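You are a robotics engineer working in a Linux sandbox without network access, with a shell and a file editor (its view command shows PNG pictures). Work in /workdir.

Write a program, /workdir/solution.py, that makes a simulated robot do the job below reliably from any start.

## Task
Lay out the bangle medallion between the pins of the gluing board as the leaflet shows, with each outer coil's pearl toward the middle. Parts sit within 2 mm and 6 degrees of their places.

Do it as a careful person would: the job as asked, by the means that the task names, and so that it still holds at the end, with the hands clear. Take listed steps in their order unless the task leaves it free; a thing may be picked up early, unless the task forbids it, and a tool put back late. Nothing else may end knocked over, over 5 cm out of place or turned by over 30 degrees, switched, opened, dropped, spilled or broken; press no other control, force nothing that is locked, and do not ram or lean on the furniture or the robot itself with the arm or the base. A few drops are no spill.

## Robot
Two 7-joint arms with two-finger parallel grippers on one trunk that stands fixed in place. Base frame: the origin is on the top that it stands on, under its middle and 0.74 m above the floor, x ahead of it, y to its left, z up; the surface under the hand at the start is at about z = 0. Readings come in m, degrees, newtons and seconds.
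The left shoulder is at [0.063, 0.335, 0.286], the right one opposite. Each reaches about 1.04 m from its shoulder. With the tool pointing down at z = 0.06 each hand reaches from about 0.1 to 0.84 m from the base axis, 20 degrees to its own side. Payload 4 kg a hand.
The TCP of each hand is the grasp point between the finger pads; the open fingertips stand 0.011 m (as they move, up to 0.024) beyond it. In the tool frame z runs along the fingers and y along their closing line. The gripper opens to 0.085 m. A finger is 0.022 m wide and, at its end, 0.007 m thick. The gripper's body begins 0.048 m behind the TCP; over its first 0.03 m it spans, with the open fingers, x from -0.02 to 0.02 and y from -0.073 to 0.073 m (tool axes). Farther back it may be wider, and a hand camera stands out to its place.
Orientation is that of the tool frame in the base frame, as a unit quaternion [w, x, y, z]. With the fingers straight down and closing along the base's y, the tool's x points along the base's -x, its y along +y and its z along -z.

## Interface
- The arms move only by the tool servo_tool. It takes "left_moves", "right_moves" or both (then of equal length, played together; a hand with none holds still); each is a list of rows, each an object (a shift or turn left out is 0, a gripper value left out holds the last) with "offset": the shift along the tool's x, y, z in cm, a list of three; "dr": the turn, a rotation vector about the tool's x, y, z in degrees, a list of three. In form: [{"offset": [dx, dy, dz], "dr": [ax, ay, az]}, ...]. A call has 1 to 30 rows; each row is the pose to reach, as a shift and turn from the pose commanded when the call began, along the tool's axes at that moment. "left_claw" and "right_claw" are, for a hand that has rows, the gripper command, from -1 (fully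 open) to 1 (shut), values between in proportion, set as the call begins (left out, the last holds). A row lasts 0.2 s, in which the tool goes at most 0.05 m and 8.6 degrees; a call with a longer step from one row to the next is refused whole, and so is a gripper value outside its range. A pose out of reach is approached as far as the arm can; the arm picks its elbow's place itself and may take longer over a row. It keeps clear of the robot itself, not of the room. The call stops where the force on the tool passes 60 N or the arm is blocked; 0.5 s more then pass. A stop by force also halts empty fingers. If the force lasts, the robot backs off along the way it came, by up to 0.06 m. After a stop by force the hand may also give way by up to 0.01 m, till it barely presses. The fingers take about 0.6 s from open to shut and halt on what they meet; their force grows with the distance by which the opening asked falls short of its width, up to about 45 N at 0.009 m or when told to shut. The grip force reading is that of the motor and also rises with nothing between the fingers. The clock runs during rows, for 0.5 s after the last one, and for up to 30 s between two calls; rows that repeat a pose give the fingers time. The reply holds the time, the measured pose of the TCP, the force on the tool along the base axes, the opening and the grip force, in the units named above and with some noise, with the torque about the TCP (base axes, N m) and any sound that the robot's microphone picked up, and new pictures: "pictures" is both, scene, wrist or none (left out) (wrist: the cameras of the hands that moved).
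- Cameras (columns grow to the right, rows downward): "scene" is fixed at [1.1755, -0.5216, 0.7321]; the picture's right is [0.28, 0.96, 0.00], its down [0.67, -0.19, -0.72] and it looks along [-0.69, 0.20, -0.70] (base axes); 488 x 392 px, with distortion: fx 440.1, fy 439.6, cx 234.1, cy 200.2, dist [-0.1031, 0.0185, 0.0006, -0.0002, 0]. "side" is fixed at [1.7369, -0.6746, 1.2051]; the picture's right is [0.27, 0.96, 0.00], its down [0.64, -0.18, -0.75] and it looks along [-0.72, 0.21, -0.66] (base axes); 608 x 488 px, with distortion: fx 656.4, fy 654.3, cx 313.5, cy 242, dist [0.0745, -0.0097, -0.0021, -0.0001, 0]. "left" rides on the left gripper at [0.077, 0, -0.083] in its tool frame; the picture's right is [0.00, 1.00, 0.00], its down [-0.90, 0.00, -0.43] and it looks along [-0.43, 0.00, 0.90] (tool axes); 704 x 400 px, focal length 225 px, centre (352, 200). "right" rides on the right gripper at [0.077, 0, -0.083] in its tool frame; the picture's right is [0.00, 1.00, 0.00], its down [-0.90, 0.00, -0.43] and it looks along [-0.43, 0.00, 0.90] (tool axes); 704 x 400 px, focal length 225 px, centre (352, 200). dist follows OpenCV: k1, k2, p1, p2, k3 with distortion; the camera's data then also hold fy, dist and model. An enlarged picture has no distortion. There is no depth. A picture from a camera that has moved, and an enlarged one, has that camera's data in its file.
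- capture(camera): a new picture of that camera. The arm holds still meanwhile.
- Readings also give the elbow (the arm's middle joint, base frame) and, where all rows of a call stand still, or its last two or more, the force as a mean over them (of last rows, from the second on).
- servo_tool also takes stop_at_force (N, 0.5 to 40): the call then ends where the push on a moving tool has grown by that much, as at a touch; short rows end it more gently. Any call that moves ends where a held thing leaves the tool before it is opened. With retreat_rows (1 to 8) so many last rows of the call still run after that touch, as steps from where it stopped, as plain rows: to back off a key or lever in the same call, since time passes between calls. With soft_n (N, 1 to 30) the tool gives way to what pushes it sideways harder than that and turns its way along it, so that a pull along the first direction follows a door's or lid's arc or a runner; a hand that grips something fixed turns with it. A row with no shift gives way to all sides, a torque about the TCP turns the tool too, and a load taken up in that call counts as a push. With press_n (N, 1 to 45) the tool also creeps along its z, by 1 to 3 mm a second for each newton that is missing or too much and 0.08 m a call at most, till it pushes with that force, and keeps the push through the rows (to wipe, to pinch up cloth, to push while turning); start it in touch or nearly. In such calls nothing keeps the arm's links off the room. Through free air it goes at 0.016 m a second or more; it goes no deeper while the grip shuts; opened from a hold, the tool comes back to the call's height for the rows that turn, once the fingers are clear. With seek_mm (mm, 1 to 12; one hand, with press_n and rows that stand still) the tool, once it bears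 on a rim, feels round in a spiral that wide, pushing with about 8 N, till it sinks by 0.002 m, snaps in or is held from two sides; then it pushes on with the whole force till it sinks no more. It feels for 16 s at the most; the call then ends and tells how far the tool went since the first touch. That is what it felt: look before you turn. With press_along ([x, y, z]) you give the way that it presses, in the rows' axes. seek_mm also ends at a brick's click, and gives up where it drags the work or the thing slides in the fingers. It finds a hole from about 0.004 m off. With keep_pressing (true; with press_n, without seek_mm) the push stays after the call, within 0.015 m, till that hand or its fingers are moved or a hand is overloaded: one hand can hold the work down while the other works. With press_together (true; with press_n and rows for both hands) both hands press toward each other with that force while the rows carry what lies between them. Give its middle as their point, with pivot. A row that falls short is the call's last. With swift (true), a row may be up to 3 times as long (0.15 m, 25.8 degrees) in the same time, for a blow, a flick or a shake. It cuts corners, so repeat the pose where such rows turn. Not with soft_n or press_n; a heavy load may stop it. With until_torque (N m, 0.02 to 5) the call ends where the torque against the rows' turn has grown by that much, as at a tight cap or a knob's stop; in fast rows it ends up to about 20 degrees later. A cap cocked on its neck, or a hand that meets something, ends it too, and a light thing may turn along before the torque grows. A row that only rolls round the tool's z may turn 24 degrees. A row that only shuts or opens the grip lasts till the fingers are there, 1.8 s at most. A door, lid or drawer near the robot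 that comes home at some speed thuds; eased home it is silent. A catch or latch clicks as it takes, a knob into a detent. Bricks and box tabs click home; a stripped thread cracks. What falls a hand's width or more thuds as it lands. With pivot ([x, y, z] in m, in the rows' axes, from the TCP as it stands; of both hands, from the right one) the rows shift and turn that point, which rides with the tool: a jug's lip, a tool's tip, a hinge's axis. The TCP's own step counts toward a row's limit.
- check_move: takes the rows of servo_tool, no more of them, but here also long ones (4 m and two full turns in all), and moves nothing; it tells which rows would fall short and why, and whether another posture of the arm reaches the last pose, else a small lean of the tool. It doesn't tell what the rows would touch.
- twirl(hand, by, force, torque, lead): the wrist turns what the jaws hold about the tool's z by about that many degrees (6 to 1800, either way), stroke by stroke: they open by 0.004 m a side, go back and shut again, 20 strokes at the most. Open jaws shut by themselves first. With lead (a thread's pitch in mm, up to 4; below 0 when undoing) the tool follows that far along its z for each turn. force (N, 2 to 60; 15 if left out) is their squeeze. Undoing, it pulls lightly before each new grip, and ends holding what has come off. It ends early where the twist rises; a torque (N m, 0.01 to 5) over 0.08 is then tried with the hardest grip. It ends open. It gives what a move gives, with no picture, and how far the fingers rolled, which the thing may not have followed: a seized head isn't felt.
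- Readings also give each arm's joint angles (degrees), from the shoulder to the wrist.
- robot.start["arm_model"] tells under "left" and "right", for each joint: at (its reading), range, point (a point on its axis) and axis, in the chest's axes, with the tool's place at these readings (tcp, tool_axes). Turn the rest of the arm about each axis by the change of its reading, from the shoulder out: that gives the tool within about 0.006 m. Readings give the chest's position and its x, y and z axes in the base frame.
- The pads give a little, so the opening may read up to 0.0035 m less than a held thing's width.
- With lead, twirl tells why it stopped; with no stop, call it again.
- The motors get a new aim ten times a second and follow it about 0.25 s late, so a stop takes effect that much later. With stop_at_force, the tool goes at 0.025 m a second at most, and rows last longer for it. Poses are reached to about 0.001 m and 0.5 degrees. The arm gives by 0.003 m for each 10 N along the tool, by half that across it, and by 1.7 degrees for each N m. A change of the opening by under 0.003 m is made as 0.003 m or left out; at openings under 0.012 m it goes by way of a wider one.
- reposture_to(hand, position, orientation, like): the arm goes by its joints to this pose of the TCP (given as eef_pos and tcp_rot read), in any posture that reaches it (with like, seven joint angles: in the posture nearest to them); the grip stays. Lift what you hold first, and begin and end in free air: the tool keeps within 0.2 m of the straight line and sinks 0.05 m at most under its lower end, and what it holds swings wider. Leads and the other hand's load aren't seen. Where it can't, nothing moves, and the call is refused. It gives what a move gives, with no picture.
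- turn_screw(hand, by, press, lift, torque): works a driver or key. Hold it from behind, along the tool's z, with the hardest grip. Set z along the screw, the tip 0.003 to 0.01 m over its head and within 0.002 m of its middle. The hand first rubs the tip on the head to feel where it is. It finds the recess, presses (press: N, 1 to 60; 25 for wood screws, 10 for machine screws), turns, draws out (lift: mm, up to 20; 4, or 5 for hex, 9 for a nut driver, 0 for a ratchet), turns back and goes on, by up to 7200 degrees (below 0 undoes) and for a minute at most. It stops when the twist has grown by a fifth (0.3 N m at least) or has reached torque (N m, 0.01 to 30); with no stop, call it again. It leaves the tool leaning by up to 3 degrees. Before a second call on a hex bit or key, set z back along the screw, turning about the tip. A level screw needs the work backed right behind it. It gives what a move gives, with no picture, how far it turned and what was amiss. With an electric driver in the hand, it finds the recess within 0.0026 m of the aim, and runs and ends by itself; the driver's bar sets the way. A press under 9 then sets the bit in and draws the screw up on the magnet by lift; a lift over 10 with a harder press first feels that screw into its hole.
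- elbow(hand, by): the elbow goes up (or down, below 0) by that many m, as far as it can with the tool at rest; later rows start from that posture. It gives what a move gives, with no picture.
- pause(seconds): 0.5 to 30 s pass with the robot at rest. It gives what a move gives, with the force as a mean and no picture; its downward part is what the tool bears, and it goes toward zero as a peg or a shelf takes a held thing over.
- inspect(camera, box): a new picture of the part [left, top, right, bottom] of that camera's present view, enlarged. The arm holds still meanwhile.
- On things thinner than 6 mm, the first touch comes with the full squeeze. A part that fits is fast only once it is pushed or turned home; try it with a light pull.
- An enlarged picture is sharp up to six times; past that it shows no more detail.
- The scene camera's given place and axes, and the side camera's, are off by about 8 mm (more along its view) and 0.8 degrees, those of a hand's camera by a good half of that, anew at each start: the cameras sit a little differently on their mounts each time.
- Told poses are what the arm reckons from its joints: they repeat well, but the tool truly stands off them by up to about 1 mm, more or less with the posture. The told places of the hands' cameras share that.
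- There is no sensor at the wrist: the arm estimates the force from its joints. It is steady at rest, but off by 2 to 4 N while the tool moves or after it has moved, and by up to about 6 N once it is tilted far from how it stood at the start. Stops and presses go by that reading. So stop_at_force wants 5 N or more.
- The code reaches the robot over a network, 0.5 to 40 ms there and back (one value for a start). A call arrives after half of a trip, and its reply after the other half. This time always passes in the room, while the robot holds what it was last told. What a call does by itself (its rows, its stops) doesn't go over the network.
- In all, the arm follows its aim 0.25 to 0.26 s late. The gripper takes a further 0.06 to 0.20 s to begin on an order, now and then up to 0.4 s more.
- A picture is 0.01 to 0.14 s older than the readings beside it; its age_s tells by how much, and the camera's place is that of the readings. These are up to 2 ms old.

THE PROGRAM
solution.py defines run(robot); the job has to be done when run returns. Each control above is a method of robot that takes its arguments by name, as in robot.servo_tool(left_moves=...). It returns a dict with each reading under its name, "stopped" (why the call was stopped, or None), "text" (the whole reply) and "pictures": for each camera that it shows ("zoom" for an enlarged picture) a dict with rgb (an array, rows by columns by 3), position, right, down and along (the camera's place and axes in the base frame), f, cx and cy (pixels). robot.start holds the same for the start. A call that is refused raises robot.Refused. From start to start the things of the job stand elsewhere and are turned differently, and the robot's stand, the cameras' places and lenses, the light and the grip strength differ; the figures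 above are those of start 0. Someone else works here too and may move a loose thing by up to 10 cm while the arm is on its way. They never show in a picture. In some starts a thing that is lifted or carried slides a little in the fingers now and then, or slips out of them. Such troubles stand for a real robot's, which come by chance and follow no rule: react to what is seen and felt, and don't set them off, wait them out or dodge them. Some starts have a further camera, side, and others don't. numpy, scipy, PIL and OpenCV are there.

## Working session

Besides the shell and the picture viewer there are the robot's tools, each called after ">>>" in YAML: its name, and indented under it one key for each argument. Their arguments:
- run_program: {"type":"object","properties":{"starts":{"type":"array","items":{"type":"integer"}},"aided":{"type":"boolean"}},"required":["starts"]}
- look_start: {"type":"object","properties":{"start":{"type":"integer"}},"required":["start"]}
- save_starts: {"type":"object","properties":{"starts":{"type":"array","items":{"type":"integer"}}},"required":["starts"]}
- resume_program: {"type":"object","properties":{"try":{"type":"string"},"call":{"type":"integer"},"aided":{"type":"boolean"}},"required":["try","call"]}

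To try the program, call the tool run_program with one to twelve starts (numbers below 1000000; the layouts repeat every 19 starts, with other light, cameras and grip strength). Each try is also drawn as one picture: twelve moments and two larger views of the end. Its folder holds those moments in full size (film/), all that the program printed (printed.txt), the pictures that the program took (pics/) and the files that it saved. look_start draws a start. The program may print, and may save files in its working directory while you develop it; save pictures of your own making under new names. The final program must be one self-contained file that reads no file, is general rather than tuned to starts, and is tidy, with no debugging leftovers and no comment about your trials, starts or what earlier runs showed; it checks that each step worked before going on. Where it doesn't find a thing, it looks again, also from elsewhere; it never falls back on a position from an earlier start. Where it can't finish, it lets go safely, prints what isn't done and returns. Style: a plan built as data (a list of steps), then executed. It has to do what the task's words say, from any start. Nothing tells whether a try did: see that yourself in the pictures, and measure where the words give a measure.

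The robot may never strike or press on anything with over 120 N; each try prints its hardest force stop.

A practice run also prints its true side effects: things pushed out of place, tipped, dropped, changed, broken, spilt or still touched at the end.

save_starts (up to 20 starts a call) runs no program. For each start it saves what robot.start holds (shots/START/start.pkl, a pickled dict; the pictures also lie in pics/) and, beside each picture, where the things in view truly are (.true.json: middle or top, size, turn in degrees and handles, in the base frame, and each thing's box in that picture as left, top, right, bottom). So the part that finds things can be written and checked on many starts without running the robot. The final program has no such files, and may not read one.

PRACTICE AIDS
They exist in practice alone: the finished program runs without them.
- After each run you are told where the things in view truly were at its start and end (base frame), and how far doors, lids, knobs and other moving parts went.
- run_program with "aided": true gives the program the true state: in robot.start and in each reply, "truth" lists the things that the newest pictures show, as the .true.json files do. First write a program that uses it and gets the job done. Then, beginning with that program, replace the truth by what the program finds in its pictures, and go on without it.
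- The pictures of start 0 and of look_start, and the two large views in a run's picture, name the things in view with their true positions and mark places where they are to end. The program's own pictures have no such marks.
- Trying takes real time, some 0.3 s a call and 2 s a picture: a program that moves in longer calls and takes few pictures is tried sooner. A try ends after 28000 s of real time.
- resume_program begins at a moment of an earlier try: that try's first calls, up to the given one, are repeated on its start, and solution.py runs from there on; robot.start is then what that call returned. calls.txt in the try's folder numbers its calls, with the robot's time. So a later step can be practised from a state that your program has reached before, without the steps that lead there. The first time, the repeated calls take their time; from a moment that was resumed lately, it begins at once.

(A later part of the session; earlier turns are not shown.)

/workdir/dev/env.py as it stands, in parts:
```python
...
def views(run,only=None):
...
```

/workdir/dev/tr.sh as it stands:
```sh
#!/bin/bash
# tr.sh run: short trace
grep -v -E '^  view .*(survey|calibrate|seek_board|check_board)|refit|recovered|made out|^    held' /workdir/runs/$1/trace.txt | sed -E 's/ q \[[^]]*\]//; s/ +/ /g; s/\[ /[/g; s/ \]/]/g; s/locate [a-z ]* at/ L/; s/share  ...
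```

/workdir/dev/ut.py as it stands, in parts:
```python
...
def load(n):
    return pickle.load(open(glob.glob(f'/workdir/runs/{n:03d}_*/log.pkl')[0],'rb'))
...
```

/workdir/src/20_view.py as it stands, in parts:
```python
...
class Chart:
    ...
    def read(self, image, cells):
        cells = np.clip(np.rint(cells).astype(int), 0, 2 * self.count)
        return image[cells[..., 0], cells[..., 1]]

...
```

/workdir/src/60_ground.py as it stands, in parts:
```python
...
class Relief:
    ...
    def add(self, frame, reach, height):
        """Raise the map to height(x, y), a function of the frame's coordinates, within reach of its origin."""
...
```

```bash
cd /workdir; W=150 dev/tr.sh 030_start49 | sed -n '/== pompom/,$p' | head -90
```

```text
== pompom
 view 122 down c421 t434 p[327.6 -357.4 82.8] h90 tw94 lean0 F [0.1 1 0.7] op 84.7/0
  L [326.3 -426.6 0.1] yaw 0.0 lean 0.0 moved [-1 -0.9 0.1] 0.0 0.99/71 T d[0.3 -0.6] z0
 grip p[326.3 -426.6 32.2] h85 tw104 lean0 op 51.0 held [0 0 32.1] cpu 0.6
 view 123 pick c423 t436 p[327.5 -426.4 72.3] h85 tw103 lean0 F [-0.5 0.5 -1.2] op 50.7/0
  L [325.7 -427 0] yaw 0.0 lean 0.0 moved [-0.6 -0.5 -0.1] -0.0 0.97/70 T d[-0.3 -1] z0
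 lower True err [-0 -0.4 0.2] F [-1.4 1.5 0.1]
 picked op 38.9/9 [0.3 -0.1 32.3]
 board [497.77 -451.42 17.92] -134.94 0.63/92
 view 125 hold c436 t450 p[558.1 -390.1 80.6] h100 tw107 lean0 F [-0.4 1.3 0.8] op 38.9/9
  L [558.1 -390.3 48.3] yaw 14.9 lean 0.0 moved [-0.3 0 -0.2] 0.0 0.99/71 T d[1.1 -0.3] z0 tilt 1
 lower True err [0.4 -0 0.2] F [0.2 0.5 2.4]
 view 126 hold c439 t452 p[558.7 -390.6 52.2] h101 tw107 lean0 F [0.2 0.5 2.4] op 38.9/9
  L [558.8 -390.9 19.7] yaw 15.3 lean 0.1 moved [0.2 -0.1 -0.2] 0.0 0.99/71 T d[0.8 0.1] z-0 tilt 1
 board [497.36 -451.52 17.95] -135.02 0.90/82
 lower True err [0.4 0.1 -0] F [-0.1 -0.2 -1]
 board [497 -451.16 17.86] -135.03 0.63/66
 lower True err [0.1 0.2 0.1] F [-1.8 1.3 -0.4]
 board [496.93 -451.09 17.94] -135.01 0.65/67
 view 130 measure c461 t476 p[557.4 -390.6 72.9] h-150 tw217 lean0 F [-0.4 2.2 0.3] op 52.2/0
  L [560 -389.9 18.1] yaw -135.0 lean 0.0 moved [2.4 0.8 0.2] 0.0 0.99/71 T d[1 0.1] z0
 seated pompom False [-2.3 1.3 0.1] lean 0.0 
 view 131 down c463 t478 p[500.9 -424.1 99.4] h-150 tw221 lean0 F [0 0.5 -0.8] op 85.1/0
  L [559.6 -390.7 18.2] yaw -135.0 lean 0.0 moved [-0.4 -0.9 0.1] -0.0 0.99/71 T d[0.6 -0.7] z0
 board [497.49 -450.8 17.72] -135.01 1.00/102
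 view 133 measure c465 t478 p[500.5 -424.1 99.2] h-150 tw221 lean0 F [0 0.5 -0.8] op 85.1/0
  L [559.4 -390.8 18.4] yaw -135.0 lean 0.0 moved [-0.2 -0.1 0.2] 0.0 0.97/70 T d[0.4 -0.8] z0
 seated pompom True [-0.6 1.4 0.6] lean 0.0 
== review
 view 134 down c467 t480 p[433.1 -474.3 100] h-160 tw220 lean0 F [-1.1 1.4 1.3] op 85.1/0
== coil 1
 view 135 down c469 t481 p[395.1 -496.5 100.1] h-170 tw216 lean0 F [0.7 0.9 -0.2] op 85.1/0
  L [461.8 -485.8 18] yaw 43.2 lean 0.0 moved [-1.2 -0.7 -0] -1.8 1.00/124 T d[-0.2 -0.8] z-0 dyaw 0.2
 board [496.93 -451.35 17.78] -135.09 0.94/103
 view 137 measure c471 t481 p[395.5 -496.4 100.3] h-170 tw216 lean0 F [0.7 0.9 -0.2] op 85.1/0
  L [461.9 -485.8 18.1] yaw 43.0 lean 0.0 moved [0.2 -0 0.1] -0.2 1.00/124 T d[-0.1 -0.8] z0 dyaw -0.0
 seated coil 1 True [0.3 0.3 0.3] lean 0.0 yaw -1.9
== coil 2
 view 138 down c473 t482 p[430 -512.8 99.4] h-170 tw216 lean0 F [-0.1 1.4 -0.8] op 85.1/0
  L [497.3 -500.6 18.3] yaw 89.2 lean 0.0 moved [0.4 0.2 0.5] -0.7 1.00/124 T d[1.3 -0.6] z0 dyaw 0.2
 board [497.51 -451.22 18.34] -135.02 1.00/100
 view 140 measure c475 t482 p[429.5 -512.3 99.4] h-170 tw216 lean0 F [-0.1 1.4 -0.8] op 85.1/0
  L [497 -500.4 18.2] yaw 89.2 lean 0.0 moved [-0.2 0.2 -0.1] -0.0 1.00/124 T d[1 -0.4] z0 dyaw 0.2
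 seated coil 2 True [0.3 0.4 -0.2] lean 0.0 yaw -0.8
== coil 3
 view 141 down c477 t484 p[465.4 -499 100.5] h-170 tw212 lean0 F [-0.9 1 -1] op 85.1/0
  L [532.3 -486.4 18.3] yaw 134.0 lean 0.0 moved [-0.2 -0.1 -0] -1.0 1.00/124 T d[1.3 -0.4] z0 dyaw -1.0
 board [498.08 -450.92 18.33] -134.98 1.00/84
 view 143 measure c479 t484 p[465.4 -499 100.4] h-170 tw212 lean0 F [-0.9 1 -1] op 85.1/0
  L [532.3 -486.5 18.4] yaw 134.0 lean 0.0 moved [-0 -0.1 0.1] -0.0 0.99/123 T d[1.3 -0.5] z0 dyaw -1.0
 seated coil 3 True [0.2 1 0.1] lean 0.0 yaw -1.1
== coil 4
 view 144 down c481 t486 p[480.1 -463.1 100.1] h-170 tw207 lean0 F [-1 1.4 -1.7] op 85.1/0
  L [546.7 -451.4 17.9] yaw 179.3 lean 0.0 moved [-0.8 -0.5 -0.4] -0.7 1.00/124 T d[1.7 -0.4] z-0 dyaw -0.7
 board [497.33 -451.12 17.94] -134.99 0.98/98
 view 146 measure c483 t486 p[479.8 -463.3 100] h-170 tw207 lean0 F [-1 1.4 -1.7] op 85.1/0
  L [546.7 -451.3 18.1] yaw 179.2 lean 0.0 moved [-0 0.1 0.2] -0.0 1.00/124 T d[1.7 -0.3] z0 dyaw -0.8
 seated coil 4 True [0.1 0.2 0.1] lean 0.0 yaw -0.8
== coil 5
 view 147 down c485 t488 p[464.9 -427.5 99.7] h-170 tw203 lean0 F [-1.2 1.1 -0.6] op 85.1/0
  L [532.4 -416.2 18.1] yaw -136.0 lean 0.0 moved [0 -0.1 0.1] -1.0 1.00/124 T d[1.4 0.8] z0 dyaw 0.0
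 board [497.48 -450.64 17.85] -134.98 0.99/101
 view 149 measure c487 t488 p[464.9 -427.6 99.7] h-170 tw203 lean0 F [-1.2 1.1 -0.6] op 85.1/0
  L [532.4 -416.3 18.2] yaw -136.0 lean 0.0 moved [0 -0.1 0.1] -0.0 1.00/124 T d[1.4 0.7] z0 dyaw 0.0
 seated coil 5 True [0.5 0.4 0.3] lean 0.0 yaw -1.0
== coil 6
 view 150 down c489 t489 p[430.4 -413.4 99.3] h-170 tw202 lean0 F [-1.3 1.9 -1.4] op 85.1/0
  L [497.6 -400.6 18.2] yaw -91.0 lean 0.0 moved [0.1 0.5 0.4] -1.0 1.00/124 T d[0.6 1.4] z0 dyaw 0.0
 board [498.03 -450.01 17.91] -135.04 0.94/96
 view 152 measure c491 t489 p[430.6 -413.5 99.1] h-170 tw202 lean0 F [-1.3 1.9 -1.4] op 85.1/0
  L [497.8 -400.7 18.3] yaw -91.0 lean 0.0 moved [0.2 -0 0.1] 0.0 1.00/124 T d[0.8 1.3] z0 dyaw 0.0
 seated coil 6 True [0.1 -0.3 0.4] lean 0.0 yaw -0.9
== coil 7
 view 153 down c493 t490 p[395.9 -426.5 99.1] h-170 tw206 lean0 F [-0.9 1.8 -0.9] op 85.1/0
  L [462.7 -415.4 18.1] yaw -44.8 lean 0.0 moved [-0.4 -0.4 0.2] 0.3 0.99/123 T d[0.7 0.6] z0 dyaw 0.2
 board [497.77 -450.25 17.97] -135.02 0.88/98
 view 155 measure c495 t490 p[396 -426.7 98.9] h-170 tw206 lean0 F [-0.9 1.8 -0.9] op 85.1/0
  L [462.7 -415.5 18.2] yaw -44.5 lean 0.0 moved [0 -0.1 0] 0.3 1.00/124 T d[0.7 0.5] z0 dyaw 0.5
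 seated coil 7 True [0.1 -0.2 0.2] lean 0.0 yaw 0.5
== coil 8
 view 156 down c497 t492 p[380 -450.3 99.5] h180 tw199 lean0 F [1 1.3 -0.9] op 85.1/0
  L [447.5 -451.5 18.2] yaw -0.3 lean 0.0 moved [-0.8 -1.3 0.3] -0.3 1.00/124 T d[0.5 0.5] z0 dyaw -0.3
 board [497.68 -450.65 17.93] -135.07 0.91/96
 view 158 measure c499 t492 p[380 -450.3 99.4] h180 tw199 lean0 F [1 1.3 -0.9] op 85.1/0
  L [447.7 -451.5 18.2] yaw -0.3 lean 0.0 moved [0.1 0 -0.1] -0.0 0.99/123 T d[0.7 0.5] z0 dyaw -0.3
 seated coil 8 True [-0.5 -0.9 0.2] lean 0.0 yaw -0.2
== bangle 3
 view 159 down c501 t494 p[490 -451.2 92.2] h180 tw195 lean0 F [0.4 1.4 1.1] op 85.1/0
  L [497.1 -450.7 25.4] yaw -135.1 lean 0.0 moved [-0.6 -0.1 0.3] -0.0 0.79/142 T d[0.1 0.3] z3
  L [497.1 -450.7 25.5] yaw 0.0 lean 0.0 moved [-0.6 -0.1 -2.5] 0.0 0.81/146 T d[0.1 0.3] z3
```

```bash
cd /workdir; cat dev/env.py; python - <<'E'
import json,glob
f=sorted(glob.glob('shots/*/pics/*.true.json')+glob.glob('shots/*/*.true.json'))[0]
t=json.load(open(f))
th=t if isinstance(t,list) else t.get('things',t)
for x in th:
    if 'pom' in x['name'] or 'board' in x['name'] or 'bangle' in x['name']: print(x)
E
```

```text
import sys,time,pickle,json,glob
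for _f in sorted(glob.glob('/workdir/src/*.py')): exec(compile(open(_f).read(),_f,'exec'))
from ut import load,sheet
np.set_printoptions(precision=2,suppress=True,linewidth=170)
def six(T): return np.r_[origin(T),turn_of(T)]
def overlay(view,curves,frame,col=(0,255,255),im=None):
    im=view.rgb.copy() if im is None else im
    for c in curves:
        P=apply(frame,c.points); P=P+c.swell*unit(np.cross(c.tangents@frame[:3,:3].T,origin(view.camera)-P))
        for u in view.pixels(P): cv2.circle(im,tuple(int(x) for x in np.rint(u*8)),8,col,-1,cv2.LINE_AA,3)
    return im
def views(run,only=None):
    d='/workdir/runs/'+run
    out=[]
    fs=sorted((f for f in glob.glob(d+'/pics/*.png') if not f.split('/')[-1].startswith('000')),key=lambda f:int(f.split('/')[-1].split('_')[0]))
    E=pickle.load(open(d+'/views.pkl','rb'))
    if len(fs)!=len(E): print('pics',len(fs),'views',len(E))
    for n,e in enumerate(E):
        if only and not only(n,e): out.append(None); continue
        t=e['told']; v=View(dict(rgb=cv2.imread(fs[n])[...,::-1] if len(fs)==len(E) else cv2.imdecode(e['png'],1),position=origin(t)/1000,right=t[:3,0],down=t[:3,1],along=t[:3,2],f=e['focal'][0],cx=e['middle'][0],cy=e['middle'][1]),e['mount'],e['cast'])
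        v.e=e; v.tag=e['tag']; out.append(v)
    return out
def truth(s):
    T={}
    for f in sorted(glob.glob(f'/workdir/shots/{s%19}/pics/*.true.json')):
        for t in json.load(open(f))['things']: T[(t['name'],tuple(t['centre']))]=t
    return [(t['name'],1000*np.array(t['centre']),t['yaw']) for t in T.values()]
{'name': 'thin bangle', 'centre': [0.416, -0.162, 0.018], 'size': [0.067, 0.067, 0.003], 'yaw': 138.0, 'tilt': 0, 'foot_top_z': [0.016, 0.019], 'box': [237, 157, 281, 198]}
{'name': 'thin bangle', 'centre': [0.35, -0.234, 0.018], 'size': [0.067, 0.067, 0.003], 'yaw': 138.0, 'tilt': 0, 'foot_top_z': [0.016, 0.019], 'box': [175, 109, 225, 158]}
{'name': 'thin bangle', 'centre': [0.284, -0.306, 0.018], 'size': [0.067, 0.067, 0.003], 'yaw': 138.0, 'tilt': 0, 'foot_top_z': [0.016, 0.019], 'box': [101, 52, 158, 110]}
{'name': 'tight pompom', 'centre': [0.156, -0.417, 0.017], 'size': [0.04, 0.038, 0.034], 'yaw': -93.0, 'tilt': 0, 'foot_top_z': [0.0, 0.034]}
```

```bash
cd /workdir/dev; cat > t66.py <<'E'
import pickle,glob,numpy as np
np.set_printoptions(precision=1,suppress=True,linewidth=200)
for d in sorted(glob.glob('/workdir/runs/0[123]*')):
    try: E=pickle.load(open(d+'/views.pkl','rb'))
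    except Exception: continue
    if not E or not any(e.get('truth') for e in E): continue
    out=[]
    for n,e in enumerate(E):
        if e['step']!='pompom': continue
        T=e['truth']; p=[t for t in T if 'pompom' in t['name']]; b=[t for t in T if 'board' in t['name']]
        if not p or not b: continue
        # board centre from the mean of the coils and the board itself
        B=1000*np.array(b[0]['centre'][:2]); y=np.radians(b[0]['yaw']+90)
        P=1000*np.array(p[0]['centre'][:2])
        seat=min((B+s*85.6*np.array([np.cos(a),np.sin(a)]) for s in (1,-1) for a in (y,y+np.pi/2)),key=lambda q:np.linalg.norm(q-P))
        if np.linalg.norm(P-seat)<8: out.append('%s%s t%d y%d'%(e['tag'][6:9] if e['tag'].startswith('check') else e['tag'][:3],P-seat,p[0]['tilt'],p[0]['yaw']))
    o=[]
    for x in out:
        if not o or o[-1][3:]!=x[3:]: o.append(x)
    if o: print(d.split('/')[-1],' | '.join(o))
E
python t66.py
```

```text
014_start1 boa[-0.5  0.5] t1 y-79 | hol[0.5 0.5] t1 y-78 | ver[0.5 0.5] t0 y-79
014_start5 boa[-2.5 -0.5] t3 y-48 | hol[-1.5  0.5] t3 y-48 | hol[-0.5  0.5] t3 y-56 | ver[-0.5 -1.5] t0 y-56 | boa[-0.5  1.5] t0 y-55 | ver[-0.5  0.5] t0 y-55
015_start6 boa[-0.5  1.5] t1 y139 | hol[ 0.5 -0.5] t1 y139 | boa[-0.5  0.5] t0 y139
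015_start8 boa[-0.5  0.5] t1 y85 | hol[-1.5  0.5] t1 y86 | boa[-1.5  0.5] t0 y86
016_start14 boa[ 1.5 -0.5] t2 y174 | hol[ 0.5 -0.5] t2 y174 | boa[-0.5 -1.5] t0 y175
016_start18 boa[0.5 0.5] t1 y9 | hol[1.5 0.5] t1 y9 | boa[1.5 0.5] t0 y9
016_start9 boa[-1.5 -0.5] t0 y133 | hol[-0.5 -0.5] t0 y134
018_start0 boa[ 0.5 -0.5] t1 y-42 | boa[1.5 0.5] t0 y-42
018_start10 boa[-0.5 -0.5] t1 y100 | hol[-0.5  0.5] t2 y94 | boa[-0.5  1.5] t0 y93
018_start21 boa[-0.5 -0.5] t0 y-171 | boa[-0.5 -1.5] t0 y-171
018_start23 boa[ 0.5 -2.5] t1 y89 | hol[ 0.5 -0.5] t1 y89 | boa[-0.5  0.5] t0 y89
018_start26 boa[-0.5  0.5] t2 y-38 | boa[0.5 0.5] t0 y-39
018_start3 boa[1.5 1.5] t1 y173 | hol[1.5 0.5] t1 y173 | hol[ 0.5 -0.5] t1 y173 | boa[-0.5  1.5] t0 y173
018_start30 boa[-0.5  0.5] t0 y-14 | hol[-1.5  0.5] t0 y-14 | hol[-0.5 -0.5] t1 y-14 | boa[ 0.5 -0.5] t0 y-14
018_start31 boa[0.5 1.5] t0 y145 | hol[0.5 0.5] t0 y145 | boa[-0.5  0.5] t0 y145
018_start32 boa[-0.5  0.5] t2 y141 | hol[ 0.5 -0.5] t2 y141 | boa[ 0.5 -1.5] t0 y141
018_start34 boa[-0.5 -3.5] t1 y-115 | hol[-0.5 -2.5] t1 y-115 | hol[ 1.5 -0.5] t0 y-115
018_start35 boa[1.5 1.5] t0 y66 | hol[-0.5  0.5] t0 y66 | boa[-0.5  0.5] t0 y65
020_start11 boa[-0.5 -0.5] t1 y-14 | hol[-0.5  0.5] t0 y-14 | boa[-0.5  0.5] t0 y-13
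020_start12 boa[ 0.5 -0.5] t0 y145 | hol[-0.5 -0.5] t1 y146 | boa[ 0.5 -0.5] t0 y146
020_start13 boa[-0.5 -0.5] t1 y126 | hol[ 1.5 -0.5] t1 y125 | boa[1.5 0.5] t0 y126 | boa[ 0.5 -0.5] t1 y126 | hol[1.5 1.5] t1 y126 | boa[0.5 1.5] t0 y126
020_start15 boa[ 0.5 -0.5] t1 y-116 | hol[ 1.5 -0.5] t1 y-115 | boa[1.5 0.5] t0 y-114 | boa[-0.5 -0.5] t1 y-114 | hol[0.5 0.5] t1 y-115 | boa[0.5 1.5] t0 y-115
020_start16 boa[-0.5 -0.5] t0 y47 | hol[ 0.5 -0.5] t0 y47
020_start2 boa[-0.5  0.5] t1 y-172 | hol[ 0.5 -0.5] t1 y-172 | boa[0.5 0.5] t0 y-172
020_start24 boa[-1.5 -0.5] t0 y-57 | hol[0.5 0.5] t0 y-57 | boa[ 0.5 -0.5] t0 y-56
020_start27 boa[-2.5 -0.5] t0 y94 | hol[-1.5  0.5] t0 y93
020_start36 boa[-0.5 -1.5] t1 y138 | hol[-0.5  0.5] t1 y139 | boa[-1.5  0.5] t0 y139 | loo[-0.5  0.5] t0 y139
020_start37 boa[-1.5  0.5] t0 y9 | hol[-1.5  0.5] t0 y10 | boa[0.5 0.5] t0 y10
020_start4 boa[-0.5  0.5] t0 y89
020_start7 boa[ 1.5 -0.5] t1 y-31 | hol[0.5 0.5] t1 y-30 | boa[0.5 0.5] t0 y-31
021_start0 boa[ 1.5 -0.5] t0 y-108 | boa[2.5 0.5] t1 y-109 | boa[ 0.5 -0.5] t1 y-101 | boa[0.5 0.5] t6 y-46 | hol[-0.5  0.5] t6 y-46 | hol[0.5 1.5] t6 y-46 | hol[ 0.5 -0.5] t6 y-46 | hol[ 0.5 -0.5] t6 y-47 | boa[-1.5 -0.5] t1 y-99 | boa[1.5 1.5] t1 y-46 | hol[0.5 0.5] t1 y-46 | boa[0.5 0.5] t0 y-45 | boa[-0.5 -0.5] t0 y-46 | boa[-0.5 -0.5] t0 y-44
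021_start17 boa[ 0.5 -0.5] t2 y139 | hol[0.5 0.5] t2 y139 | boa[0.5 0.5] t0 y139
021_start20 boa[-0.5  0.5] t6 y-62 | hol[1.5 0.5] t5 y-62 | boa[ 2.5 -1.5] t0 y-62 | boa[ 1.5 -1.5] t0 y-62 | boa[1.5 0.5] t0 y-61
021_start22 boa[-0.5 -1.5] t1 y173 | hol[-0.5 -0.5] t0 y173 | boa[ 0.5 -0.5] t0 y172 | boa[-0.5 -0.5] t0 y173
021_start3 boa[-0.5 -0.5] t2 y-178 | hol[-0.5 -0.5] t1 y-178 | boa[-0.5 -0.5] t0 y-178 | boa[-0.5  0.5] t0 y-180
021_start5 boa[ 0.5 -0.5] t1 y-49 | hol[0.5 0.5] t1 y-49 | boa[-0.5 -0.5] t0 y-49 | boa[-0.5 -0.5] t0 y-48 | boa[-0.5 -1.5] t0 y-50
021_start6 boa[-1.5  0.5] t1 y140 | hol[-0.5 -0.5] t0 y140 | att[-0.5 -0.5] t0 y139
021_start9 boa[-1.5  2.5] t0 y134 | hol[-0.5  0.5] t0 y134 | boa[0.5 0.5] t0 y134 | boa[0.5 0.5] t0 y135
029_start0 boa[ 0.5 -1.5] t1 y-33 | hol[0.5 0.5] t1 y-33 | boa[-0.5  0.5] t0 y-34 | boa[1.5 2.5] t0 y-31 | boa[ 2.5 -0.5] t0 y-31 | boa[ 1.5 -1.5] t0 y-29 | boa[ 0.5 -0.5] t0 y-29
029_start22 boa[-0.5 -0.5] t1 y-179 | hol[ 0.5 -0.5] t1 y-179 | boa[-0.5 -0.5] t0 y-179 | boa[-0.5 -0.5] t0 y-180
029_start41 boa[ 0.5 -0.5] t1 y-179 | hol[1.5 0.5] t1 y-179 | boa[0.5 0.5] t0 y-179 | boa[ 0.5 -0.5] t0 y-178 | boa[ 0.5 -0.5] t0 y180
029_start43 boa[-0.5  0.5] t1 y-43 | boa[-0.5  0.5] t0 y-44 | boa[-0.5  0.5] t0 y-43 | boa[-0.5 -0.5] t0 y-44
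029_start46 boa[-0.5  0.5] t1 y93 | hol[0.5 0.5] t1 y94 | boa[-1.5  0.5] t0 y94 | boa[-0.5  1.5] t0 y95 | boa[0.5 1.5] t0 y96
029_start48 boa[-0.5  0.5] t1 y101 | hol[0.5 0.5] t1 y101 | boa[0.5 0.5] t0 y101 | boa[ 1.5 -0.5] t0 y101 | boa[0.5 0.5] t0 y102
029_start56 boa[-1.5  0.5] t0 y79 | hol[ 0.5 -0.5] t0 y79 | boa[0.5 0.5] t0 y79 | boa[-0.5  1.5] t0 y79
030_start39 boa[ 0.5 -0.5] t1 y-78 | hol[0.5 1.5] t1 y-77 | boa[0.5 0.5] t0 y-77 | boa[-0.5  0.5] t0 y-77 | boa[-0.5  0.5] t0 y-78
030_start40 boa[-1.5  0.5] t1 y-171 | hol[-0.5  0.5] t1 y-171 | hol[ 0.5 -0.5] t1 y-171 | boa[ 0.5 -0.5] t0 y-171 | boa[-0.5 -0.5] t0 y-171 | boa[-0.5 -0.5] t0 y-172
030_start42 boa[-0.5  0.5] t1 y105 | hol[0.5 0.5] t1 y105 | boa[0.5 1.5] t0 y106 | boa[-0.5  0.5] t0 y106 | boa[-0.5  0.5] t0 y105
030_start44 boa[-0.5 -1.5] t1 y123 | hol[ 0.5 -0.5] t1 y123 | mea[ 0.5 -0.5] t0 y122
030_start45 boa[-0.5 -0.5] t1 y-15 | hol[-0.5  0.5] t1 y-15 | hol[ 0.5 -0.5] t1 y-14 | boa[ 0.5 -0.5] t0 y-14 | boa[1.5 0.5] t0 y-14
030_start47 boa[-0.5 -0.5] t0 y134 | boa[-0.5 -0.5] t0 y133 | boa[0.5 0.5] t0 y133 | boa[0.5 0.5] t0 y135
030_start49 boa[-0.5  0.5] t1 y-13 | hol[ 0.5 -0.5] t1 y-13 | boa[0.5 0.5] t0 y-11 | boa[0.5 0.5] t0 y-12 | boa[1.5 0.5] t0 y-12
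030_start50 boa[-0.5 -0.5] t0 y145 | hol[ 0.5 -0.5] t1 y146 | boa[-0.5 -1.5] t0 y146 | boa[ 1.5 -0.5] t0 y148 | boa[0.5 0.5] t0 y148
030_start51 boa[-2.5  1.5] t1 y134 | hol[ 0.5 -0.5] t1 y134 | boa[ 1.5 -0.5] t0 y134 | boa[ 0.5 -0.5] t0 y133 | boa[ 0.5 -0.5] t0 y134
030_start52 boa[-0.5  1.5] t1 y173 | hol[0.5 0.5] t0 y174 | boa[0.5 0.5] t0 y173 | boa[ 0.5 -0.5] t0 y173 | boa[ 0.5 -0.5] t0 y174
030_start53 boa[ 0.5 -2.5] t1 y-115 | hol[ 1.5 -0.5] t1 y-115 | boa[1.5 0.5] t0 y-114 | boa[ 0.5 -1.5] t0 y-113 | boa[-0.5 -0.5] t0 y-114
030_start54 boa[-0.5  1.5] t1 y26 | hol[0.5 0.5] t1 y26 | boa[0.5 0.5] t0 y27 | boa[-0.5 -0.5] t0 y27
```

```bash
cd /workdir; W=150 dev/tr.sh 030_start44 | awk '/== coil 3/{c++} c==1' | sed '/== coil 4/,$d' | grep -v '^ board' | head -90; grep -E 'seated coil|!!' runs/030_start44/trace.txt | tr -s ' '
```

```text
== coil 3
 view 45 down c125 t150 p[627.7 -619.9 81.3] h-120 tw267 lean0 F [-2.2 2.7 -1.4] op 84.9/0
  L [660.5 -561.2 -0] yaw 50.0 lean 0.0 moved [-0.6 -0.4 -0] 50.0 1.00/124 T d[0.5 -1.2] z-0 dyaw 0.0
 grip p[658.3 -565 29.4] h60 tw79 lean5 op 42.5 held [-7 -0 28.9] cpu 1.3
 view 46 pick c128 t157 p[659 -564.4 73.3] h60 tw79 lean5 F [-2.3 1.1 -0.4] op 42.9/0
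  L [660.3 -561.1 0.3] yaw 48.3 lean 0.0 moved [-0.2 0 0.4] -1.8 0.98/122 T d[0.3 -1.1] z0 dyaw -1.7
 lower True err [-0.8 0 -0.1] F [-1.5 0.4 -2.1]
 picked op 29.7/18 [-7.4 -0 29]
 view 48 hold c141 t170 p[571.3 -524.2 78.1] h145 tw165 lean5 F [-1.1 1.7 -1.4] op 29.7/17
  L [567.3 -521.9 48.2] yaw 133.9 lean 0.1 moved [0.2 -0.3 -0.3] -0.5 0.92/114 T d[0.3 -0.9] z-1 dyaw -3.1
 lower True err [0.3 -0.1 0.1] F [-0.9 3.8 2.6]
 view 49 hold c145 t173 p[571.4 -524.3 47.9] h146 tw166 lean5 F [-0.9 3.8 2.6] op 29.7/17
  L [567.6 -522 18.5] yaw 139.5 lean 0.2 moved [0.2 0.1 0.5] 4.2 0.94/116 T d[1.6 -1] z1 dyaw 1.5
 lower True err [0.3 -0.2 -0] F [-2.3 2.5 -1.6]
 view 50 hold c153 t179 p[571.2 -524.6 47.3] h144 tw163 lean5 F [-2.3 2.5 -1.6] op 29.7/18
  L [567.6 -522.2 17.9] yaw 137.3 lean 0.4 moved [0.1 0.2 0] 2.3 0.92/114 T d[1.6 -1.2] z-0 dyaw 2.3 tilt 1
 view 52 measure c163 t186 p[571.1 -525.2 73.7] h143 tw162 lean5 F [-0.8 1.5 -3.4] op 33.6/0
  L [567 -523 18] yaw 134.4 lean 0.0 moved [-0.1 -1.1 0.5] -0.5 0.98/122 T d[2 -1] z0 dyaw 0.4
 seated coil 3 False [-0.4 1.2 0.7] lean 0.0 yaw -0.5
 view 53 down c165 t188 p[513.8 -479.2 99.3] h140 tw158 lean0 F [1 1.4 -1.9] op 84.9/0
  L [566.4 -522.8 18.1] yaw 133.4 lean 0.0 moved [-0.5 0.2 0.1] -1.0 1.00/124 T d[1.4 -0.8] z0 dyaw -0.6
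 view 55 measure c167 t188 p[513.8 -479.2 99.2] h140 tw158 lean0 F [1 1.4 -1.9] op 84.9/0
  L [566.3 -522.8 18.1] yaw 132.9 lean 0.0 moved [-0.1 -0 -0.1] -0.5 1.00/124 T d[1.3 -0.8] z0 dyaw -1.1
 seated coil 3 False [0.2 1.2 0.5] lean 0.0 yaw -2.0
 grip p[559.2 -526.1 48] h-155 tw226 lean0 op 42.5 held [7.8 -0 30] cpu 0.6
 view 56 pick c169 t192 p[559.5 -526.1 72.1] h-155 tw226 lean0 F [-3.8 1.8 -2.1] op 42.0/0
  L [566.6 -522.6 18] yaw 133.4 lean 0.0 moved [0.3 0.3 -0] 0.5 1.00/124 T d[1.6 -0.6] z0 dyaw -0.6
 lower True err [0.1 -0.6 0.6] F [-1.5 2.7 -1.2]
 picked op 29.1/17 [7.9 -0.2 30.3]
 view 58 hold c182 t202 p[560.6 -526.1 78.4] h-153 tw228 lean0 F [-0.7 1 -1] op 29.1/18
  L [570.1 -521.5 51.6] yaw 162.6 lean 3.7 moved [2.6 0.8 3.5] 27.7 0.78/97 T d[3.1 0.5] z4 dyaw 30.6 tilt 6
 lower True err [0.2 -0.2 0.3] F [0.4 0.8 0.9]
 view 59 hold c185 t205 p[557.8 -520.1 57.5] h179 tw198 lean4 F [0.4 0.8 0.9] op 29.1/17
  L [567.7 -522.2 30.7] yaw 135.9 lean 0.3 moved [-0.1 -0.1 0.1] 0.7 0.77/95 T d[2.7 -1.2] z3 dyaw 30.9 tilt 2
 view 61 measure c189 t208 p[557.3 -519.9 72.7] h179 tw197 lean4 F [0.1 3.4 -3.4] op 33.3/0
  L [566.3 -521.2 18.5] yaw 100.3 lean 1.8 moved [-1.1 0.7 0.8] -34.5 0.98/121 T d[1.3 -1.2] z1 dyaw -1.7 tilt 2
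 seated coil 3 False [1.4 0.3 1.1] lean 1.8 yaw -34.5
 view 62 down c191 t209 p[498.3 -509.2 100.2] h170 tw192 lean0 F [0.2 1.4 -2.1] op 85.2/0
  L [565.7 -521.4 18.7] yaw 100.1 lean 1.8 moved [-0.6 -0.2 0.2] -0.2 1.00/124 T d[0.7 -1.4] z1 dyaw -1.9 tilt 2
 view 64 measure c193 t209 p[498.4 -509.3 100.1] h170 tw192 lean0 F [0.2 1.4 -2.1] op 85.2/0
  L [565.7 -521.5 18.6] yaw 100.4 lean 1.8 moved [0 -0.1 -0] 0.3 1.00/124 T d[0.7 -1.5] z1 dyaw -1.6 tilt 2
 seated coil 3 False [1.7 0.6 0.8] lean 1.8 yaw -34.5
 grip p[569.9 -515 48.6] h60 tw80 lean0 op 42.5 held [7.8 0.3 30] cpu 2.3
 view 65 pick c195 t215 p[569.9 -514.9 72.9] h60 tw80 lean0 F [-3 2.3 -0.6] op 42.9/0
  L [565.5 -521.5 19] yaw 100.1 lean 1.8 moved [-0.2 0.1 0.3] -0.3 0.98/122 T d[0.5 -1.5] z1 dyaw -1.9 tilt 2
 lower True err [-0 0.1 -0.3] F [-2 2.4 -0.3]
 picked op 29.1/21 [8 0.3 29.3]
 view 67 hold c202 t222 p[565.4 -514.6 77.2] h94 tw114 lean2 F [-1.3 1.3 -1.8] op 29.1/21
  L [567.1 -522.5 47.7] yaw 133.3 lean 0.3 moved [0.5 0.3 -0.2] -1.2 0.96/119 T d[1.1 -1.5] z1 dyaw -2.7 tilt 1
 lower True err [-0.2 -0 -0] F [-3.1 1.5 1.5]
 view 68 hold c207 t225 p[565.1 -514.5 56.7] h95 tw115 lean2 F [-3.1 1.5 1.5] op 29.1/21
  L [567 -522.4 27.2] yaw 133.6 lean 0.3 moved [0.1 -0 -0.1] -1.0 0.95/118 T d[1 -1.4] z0 dyaw -2.4 tilt 1
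 view 70 measure c211 t228 p[565.5 -514.7 73.7] h95 tw115 lean2 F [-2.9 0.7 -1.7] op 33.3/0
  L [567.6 -522.7 18.3] yaw 129.8 lean 0.0 moved [0.4 -0.5 0.3] -5.0 0.99/123 T d[1.6 -1.7] z0 dyaw -1.2
 seated coil 3 False [-0.5 0.2 0.4] lean 0.0 yaw -5.0
 view 71 down c213 t230 p[555.7 -455.7 99.6] h100 tw114 lean0 F [-1.4 0 -2.6] op 85.2/0
  L [567.5 -522.3 18.2] yaw 130.6 lean 0.0 moved [-0.1 0.4 -0.1] 0.7 1.00/124 T d[1.5 -1.3] z0 dyaw -0.4
 view 73 measure c215 t230 p[555.8 -455.6 99.6] h100 tw114 lean0 F [-1.4 0 -2.6] op 85.2/0
  L [567.4 -522.4 18] yaw 130.3 lean 0.0 moved [-0.1 -0 -0.1] -0.2 1.00/124 T d[1.4 -1.4] z0 dyaw -0.7
 seated coil 3 True [-0.2 -0.1 0.5] lean 0.0 yaw -4.5
 seated coil 1 True [-0.2 -0.5 0.6] lean 0.0 yaw -0.2
 seated coil 2 True [-0.4 -0.1 0.8] lean 0.0 yaw 1.0
 seated coil 3 False [-0.4 1.2 0.7] lean 0.0 yaw -0.5
 seated coil 3 False [0.2 1.2 0.5] lean 0.0 yaw -2.0
 seated coil 3 False [1.4 0.3 1.1] lean 1.8 yaw -34.5
 seated coil 3 False [1.7 0.6 0.8] lean 1.8 yaw -34.5
 seated coil 3 False [-0.5 0.2 0.4] lean 0.0 yaw -5.0
 seated coil 3 True [-0.2 -0.1 0.5] lean 0.0 yaw -4.5
 seated coil 4 True [-0.2 0.7 0.5] lean 0.0 yaw -1.5
 seated coil 5 False [-0.6 0.9 0.4] lean 0.0 yaw -2.0
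 seated coil 5 True [-0.2 0.8 0.3] lean 0.0 yaw -2.6
 seated coil 6 True [-0.1 0.3 0.8] lean 0.0 yaw -1.3
 seated coil 7 True [-0.1 0. 0.4] lean 0.0 yaw 1.0
 seated coil 8 True [-0.1 0.5 -0.3] lean 0.0 yaw -0.1
 seated coil 1 True [ 0.6 -0.1 0.3] lean 0.0 yaw 0.1
 seated coil 2 True [-0.4 1.1 0. ] lean 0.0 yaw -0.8
 seated coil 3 False [ 0.3 0.5 -0.2] lean 0.0 yaw -5.3
!! choose_grip the fingers can't get at it
!! pick the fingers can't get at it
 seated coil 3 False [ 0.2 0.5 -0.1] lean 0.0 yaw -5.1
!! choose_grip the fingers can't get at it
!! pick the fingers can't get at it
 seated coil 3 True [ 0.3 -0.3 0.1] lean 0.0 yaw -3.9
 seated coil 4 True [0.3 0.2 0.3] lean 0.0 yaw -1.6
 seated coil 5 True [-0.1 0.6 0.4] lean 0.0 yaw -2.5
 seated coil 6 True [-0.5 0.5 0.5] lean 0.0 yaw -1.3
 seated coil 7 True [-0.4 -0. 0.7] lean 0.0 yaw 2.3
 seated coil 8 True [-0.5 0.7 0.4] lean 0.0 yaw -0.3
 seated coil 1 True [ 0.6 -0.2 0.4] lean 0.0 yaw 0.4
 seated coil 2 True [-0.7 0.4 0.3] lean 0.0 yaw -0.5
 seated coil 3 True [0.1 0.3 0.1] lean 0.0 yaw -4.6
 seated coil 4 True [ 0.3 0.3 -0. ] lean 0.0 yaw -2.5
 seated coil 5 True [-0. 0.8 0.1] lean 0.0 yaw -2.7
 seated coil 6 True [-0.5 0.7 0. ] lean 0.0 yaw -1.4
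 seated coil 7 True [-0.5 0.6 -0. ] lean 0.0 yaw 2.3
 seated coil 8 True [-0.5 0.3 0.2] lean 0.0 yaw 0.3
```

```bash
cd /workdir; awk 'length>120{print FILENAME":"FNR": "length}' src/*.py; python - <<'E'
import re,glob,ast
src=''.join(open(f).read() for f in sorted(glob.glob('/workdir/src/*.py')))
t=ast.parse(src)
names=set()
for n in ast.walk(t):
    if isinstance(n,(ast.FunctionDef,ast.ClassDef)): names.add(n.name)
for n in t.body:
    if isinstance(n,ast.Assign):
        for x in ast.walk(n.targets[0]):
            if isinstance(x,ast.Name): names.add(x.id)
for n in ast.walk(t):
    if isinstance(n,ast.AnnAssign): names.add(n.target.id)
    if isinstance(n,ast.Attribute) and isinstance(n.ctx,ast.Store): names.add(n.attr)
for k in sorted(names):
    c=len(re.findall(r'\b'+k+r'\b',src))
    if c<2: print('unused',k)
E
python -m pyflakes --version 2>/dev/null; python -m pycodestyle --version 2>/dev/null; cat dev/sub.py
```

```text
src/20_view.py:37: 121
src/20_view.py:71: 121
src/45_parts.py:18: 124
src/45_parts.py:135: 121
src/45_parts.py:163: 122
src/45_parts.py:184: 123
src/50_arm.py:125: 123
src/50_arm.py:159: 121
src/60_ground.py:20: 122
src/80_job.py:73: 127
src/80_job.py:128: 121
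src/80_job.py:397: 123
def sub(f,a,b):
    f='/workdir/src/'+f; s=open(f).read(); assert s.count(a)==1,(f,s.count(a),a); open(f,'w').write(s.replace(a,b))
def cut(f,a,b,new):
    f='/workdir/src/'+f; s=open(f).read(); assert s.count(a)==1,(f,s.count(a),a); i=s.index(a); j=s.index(b,i+1); open(f,'w').write(s[:i]+new+s[j:])
```

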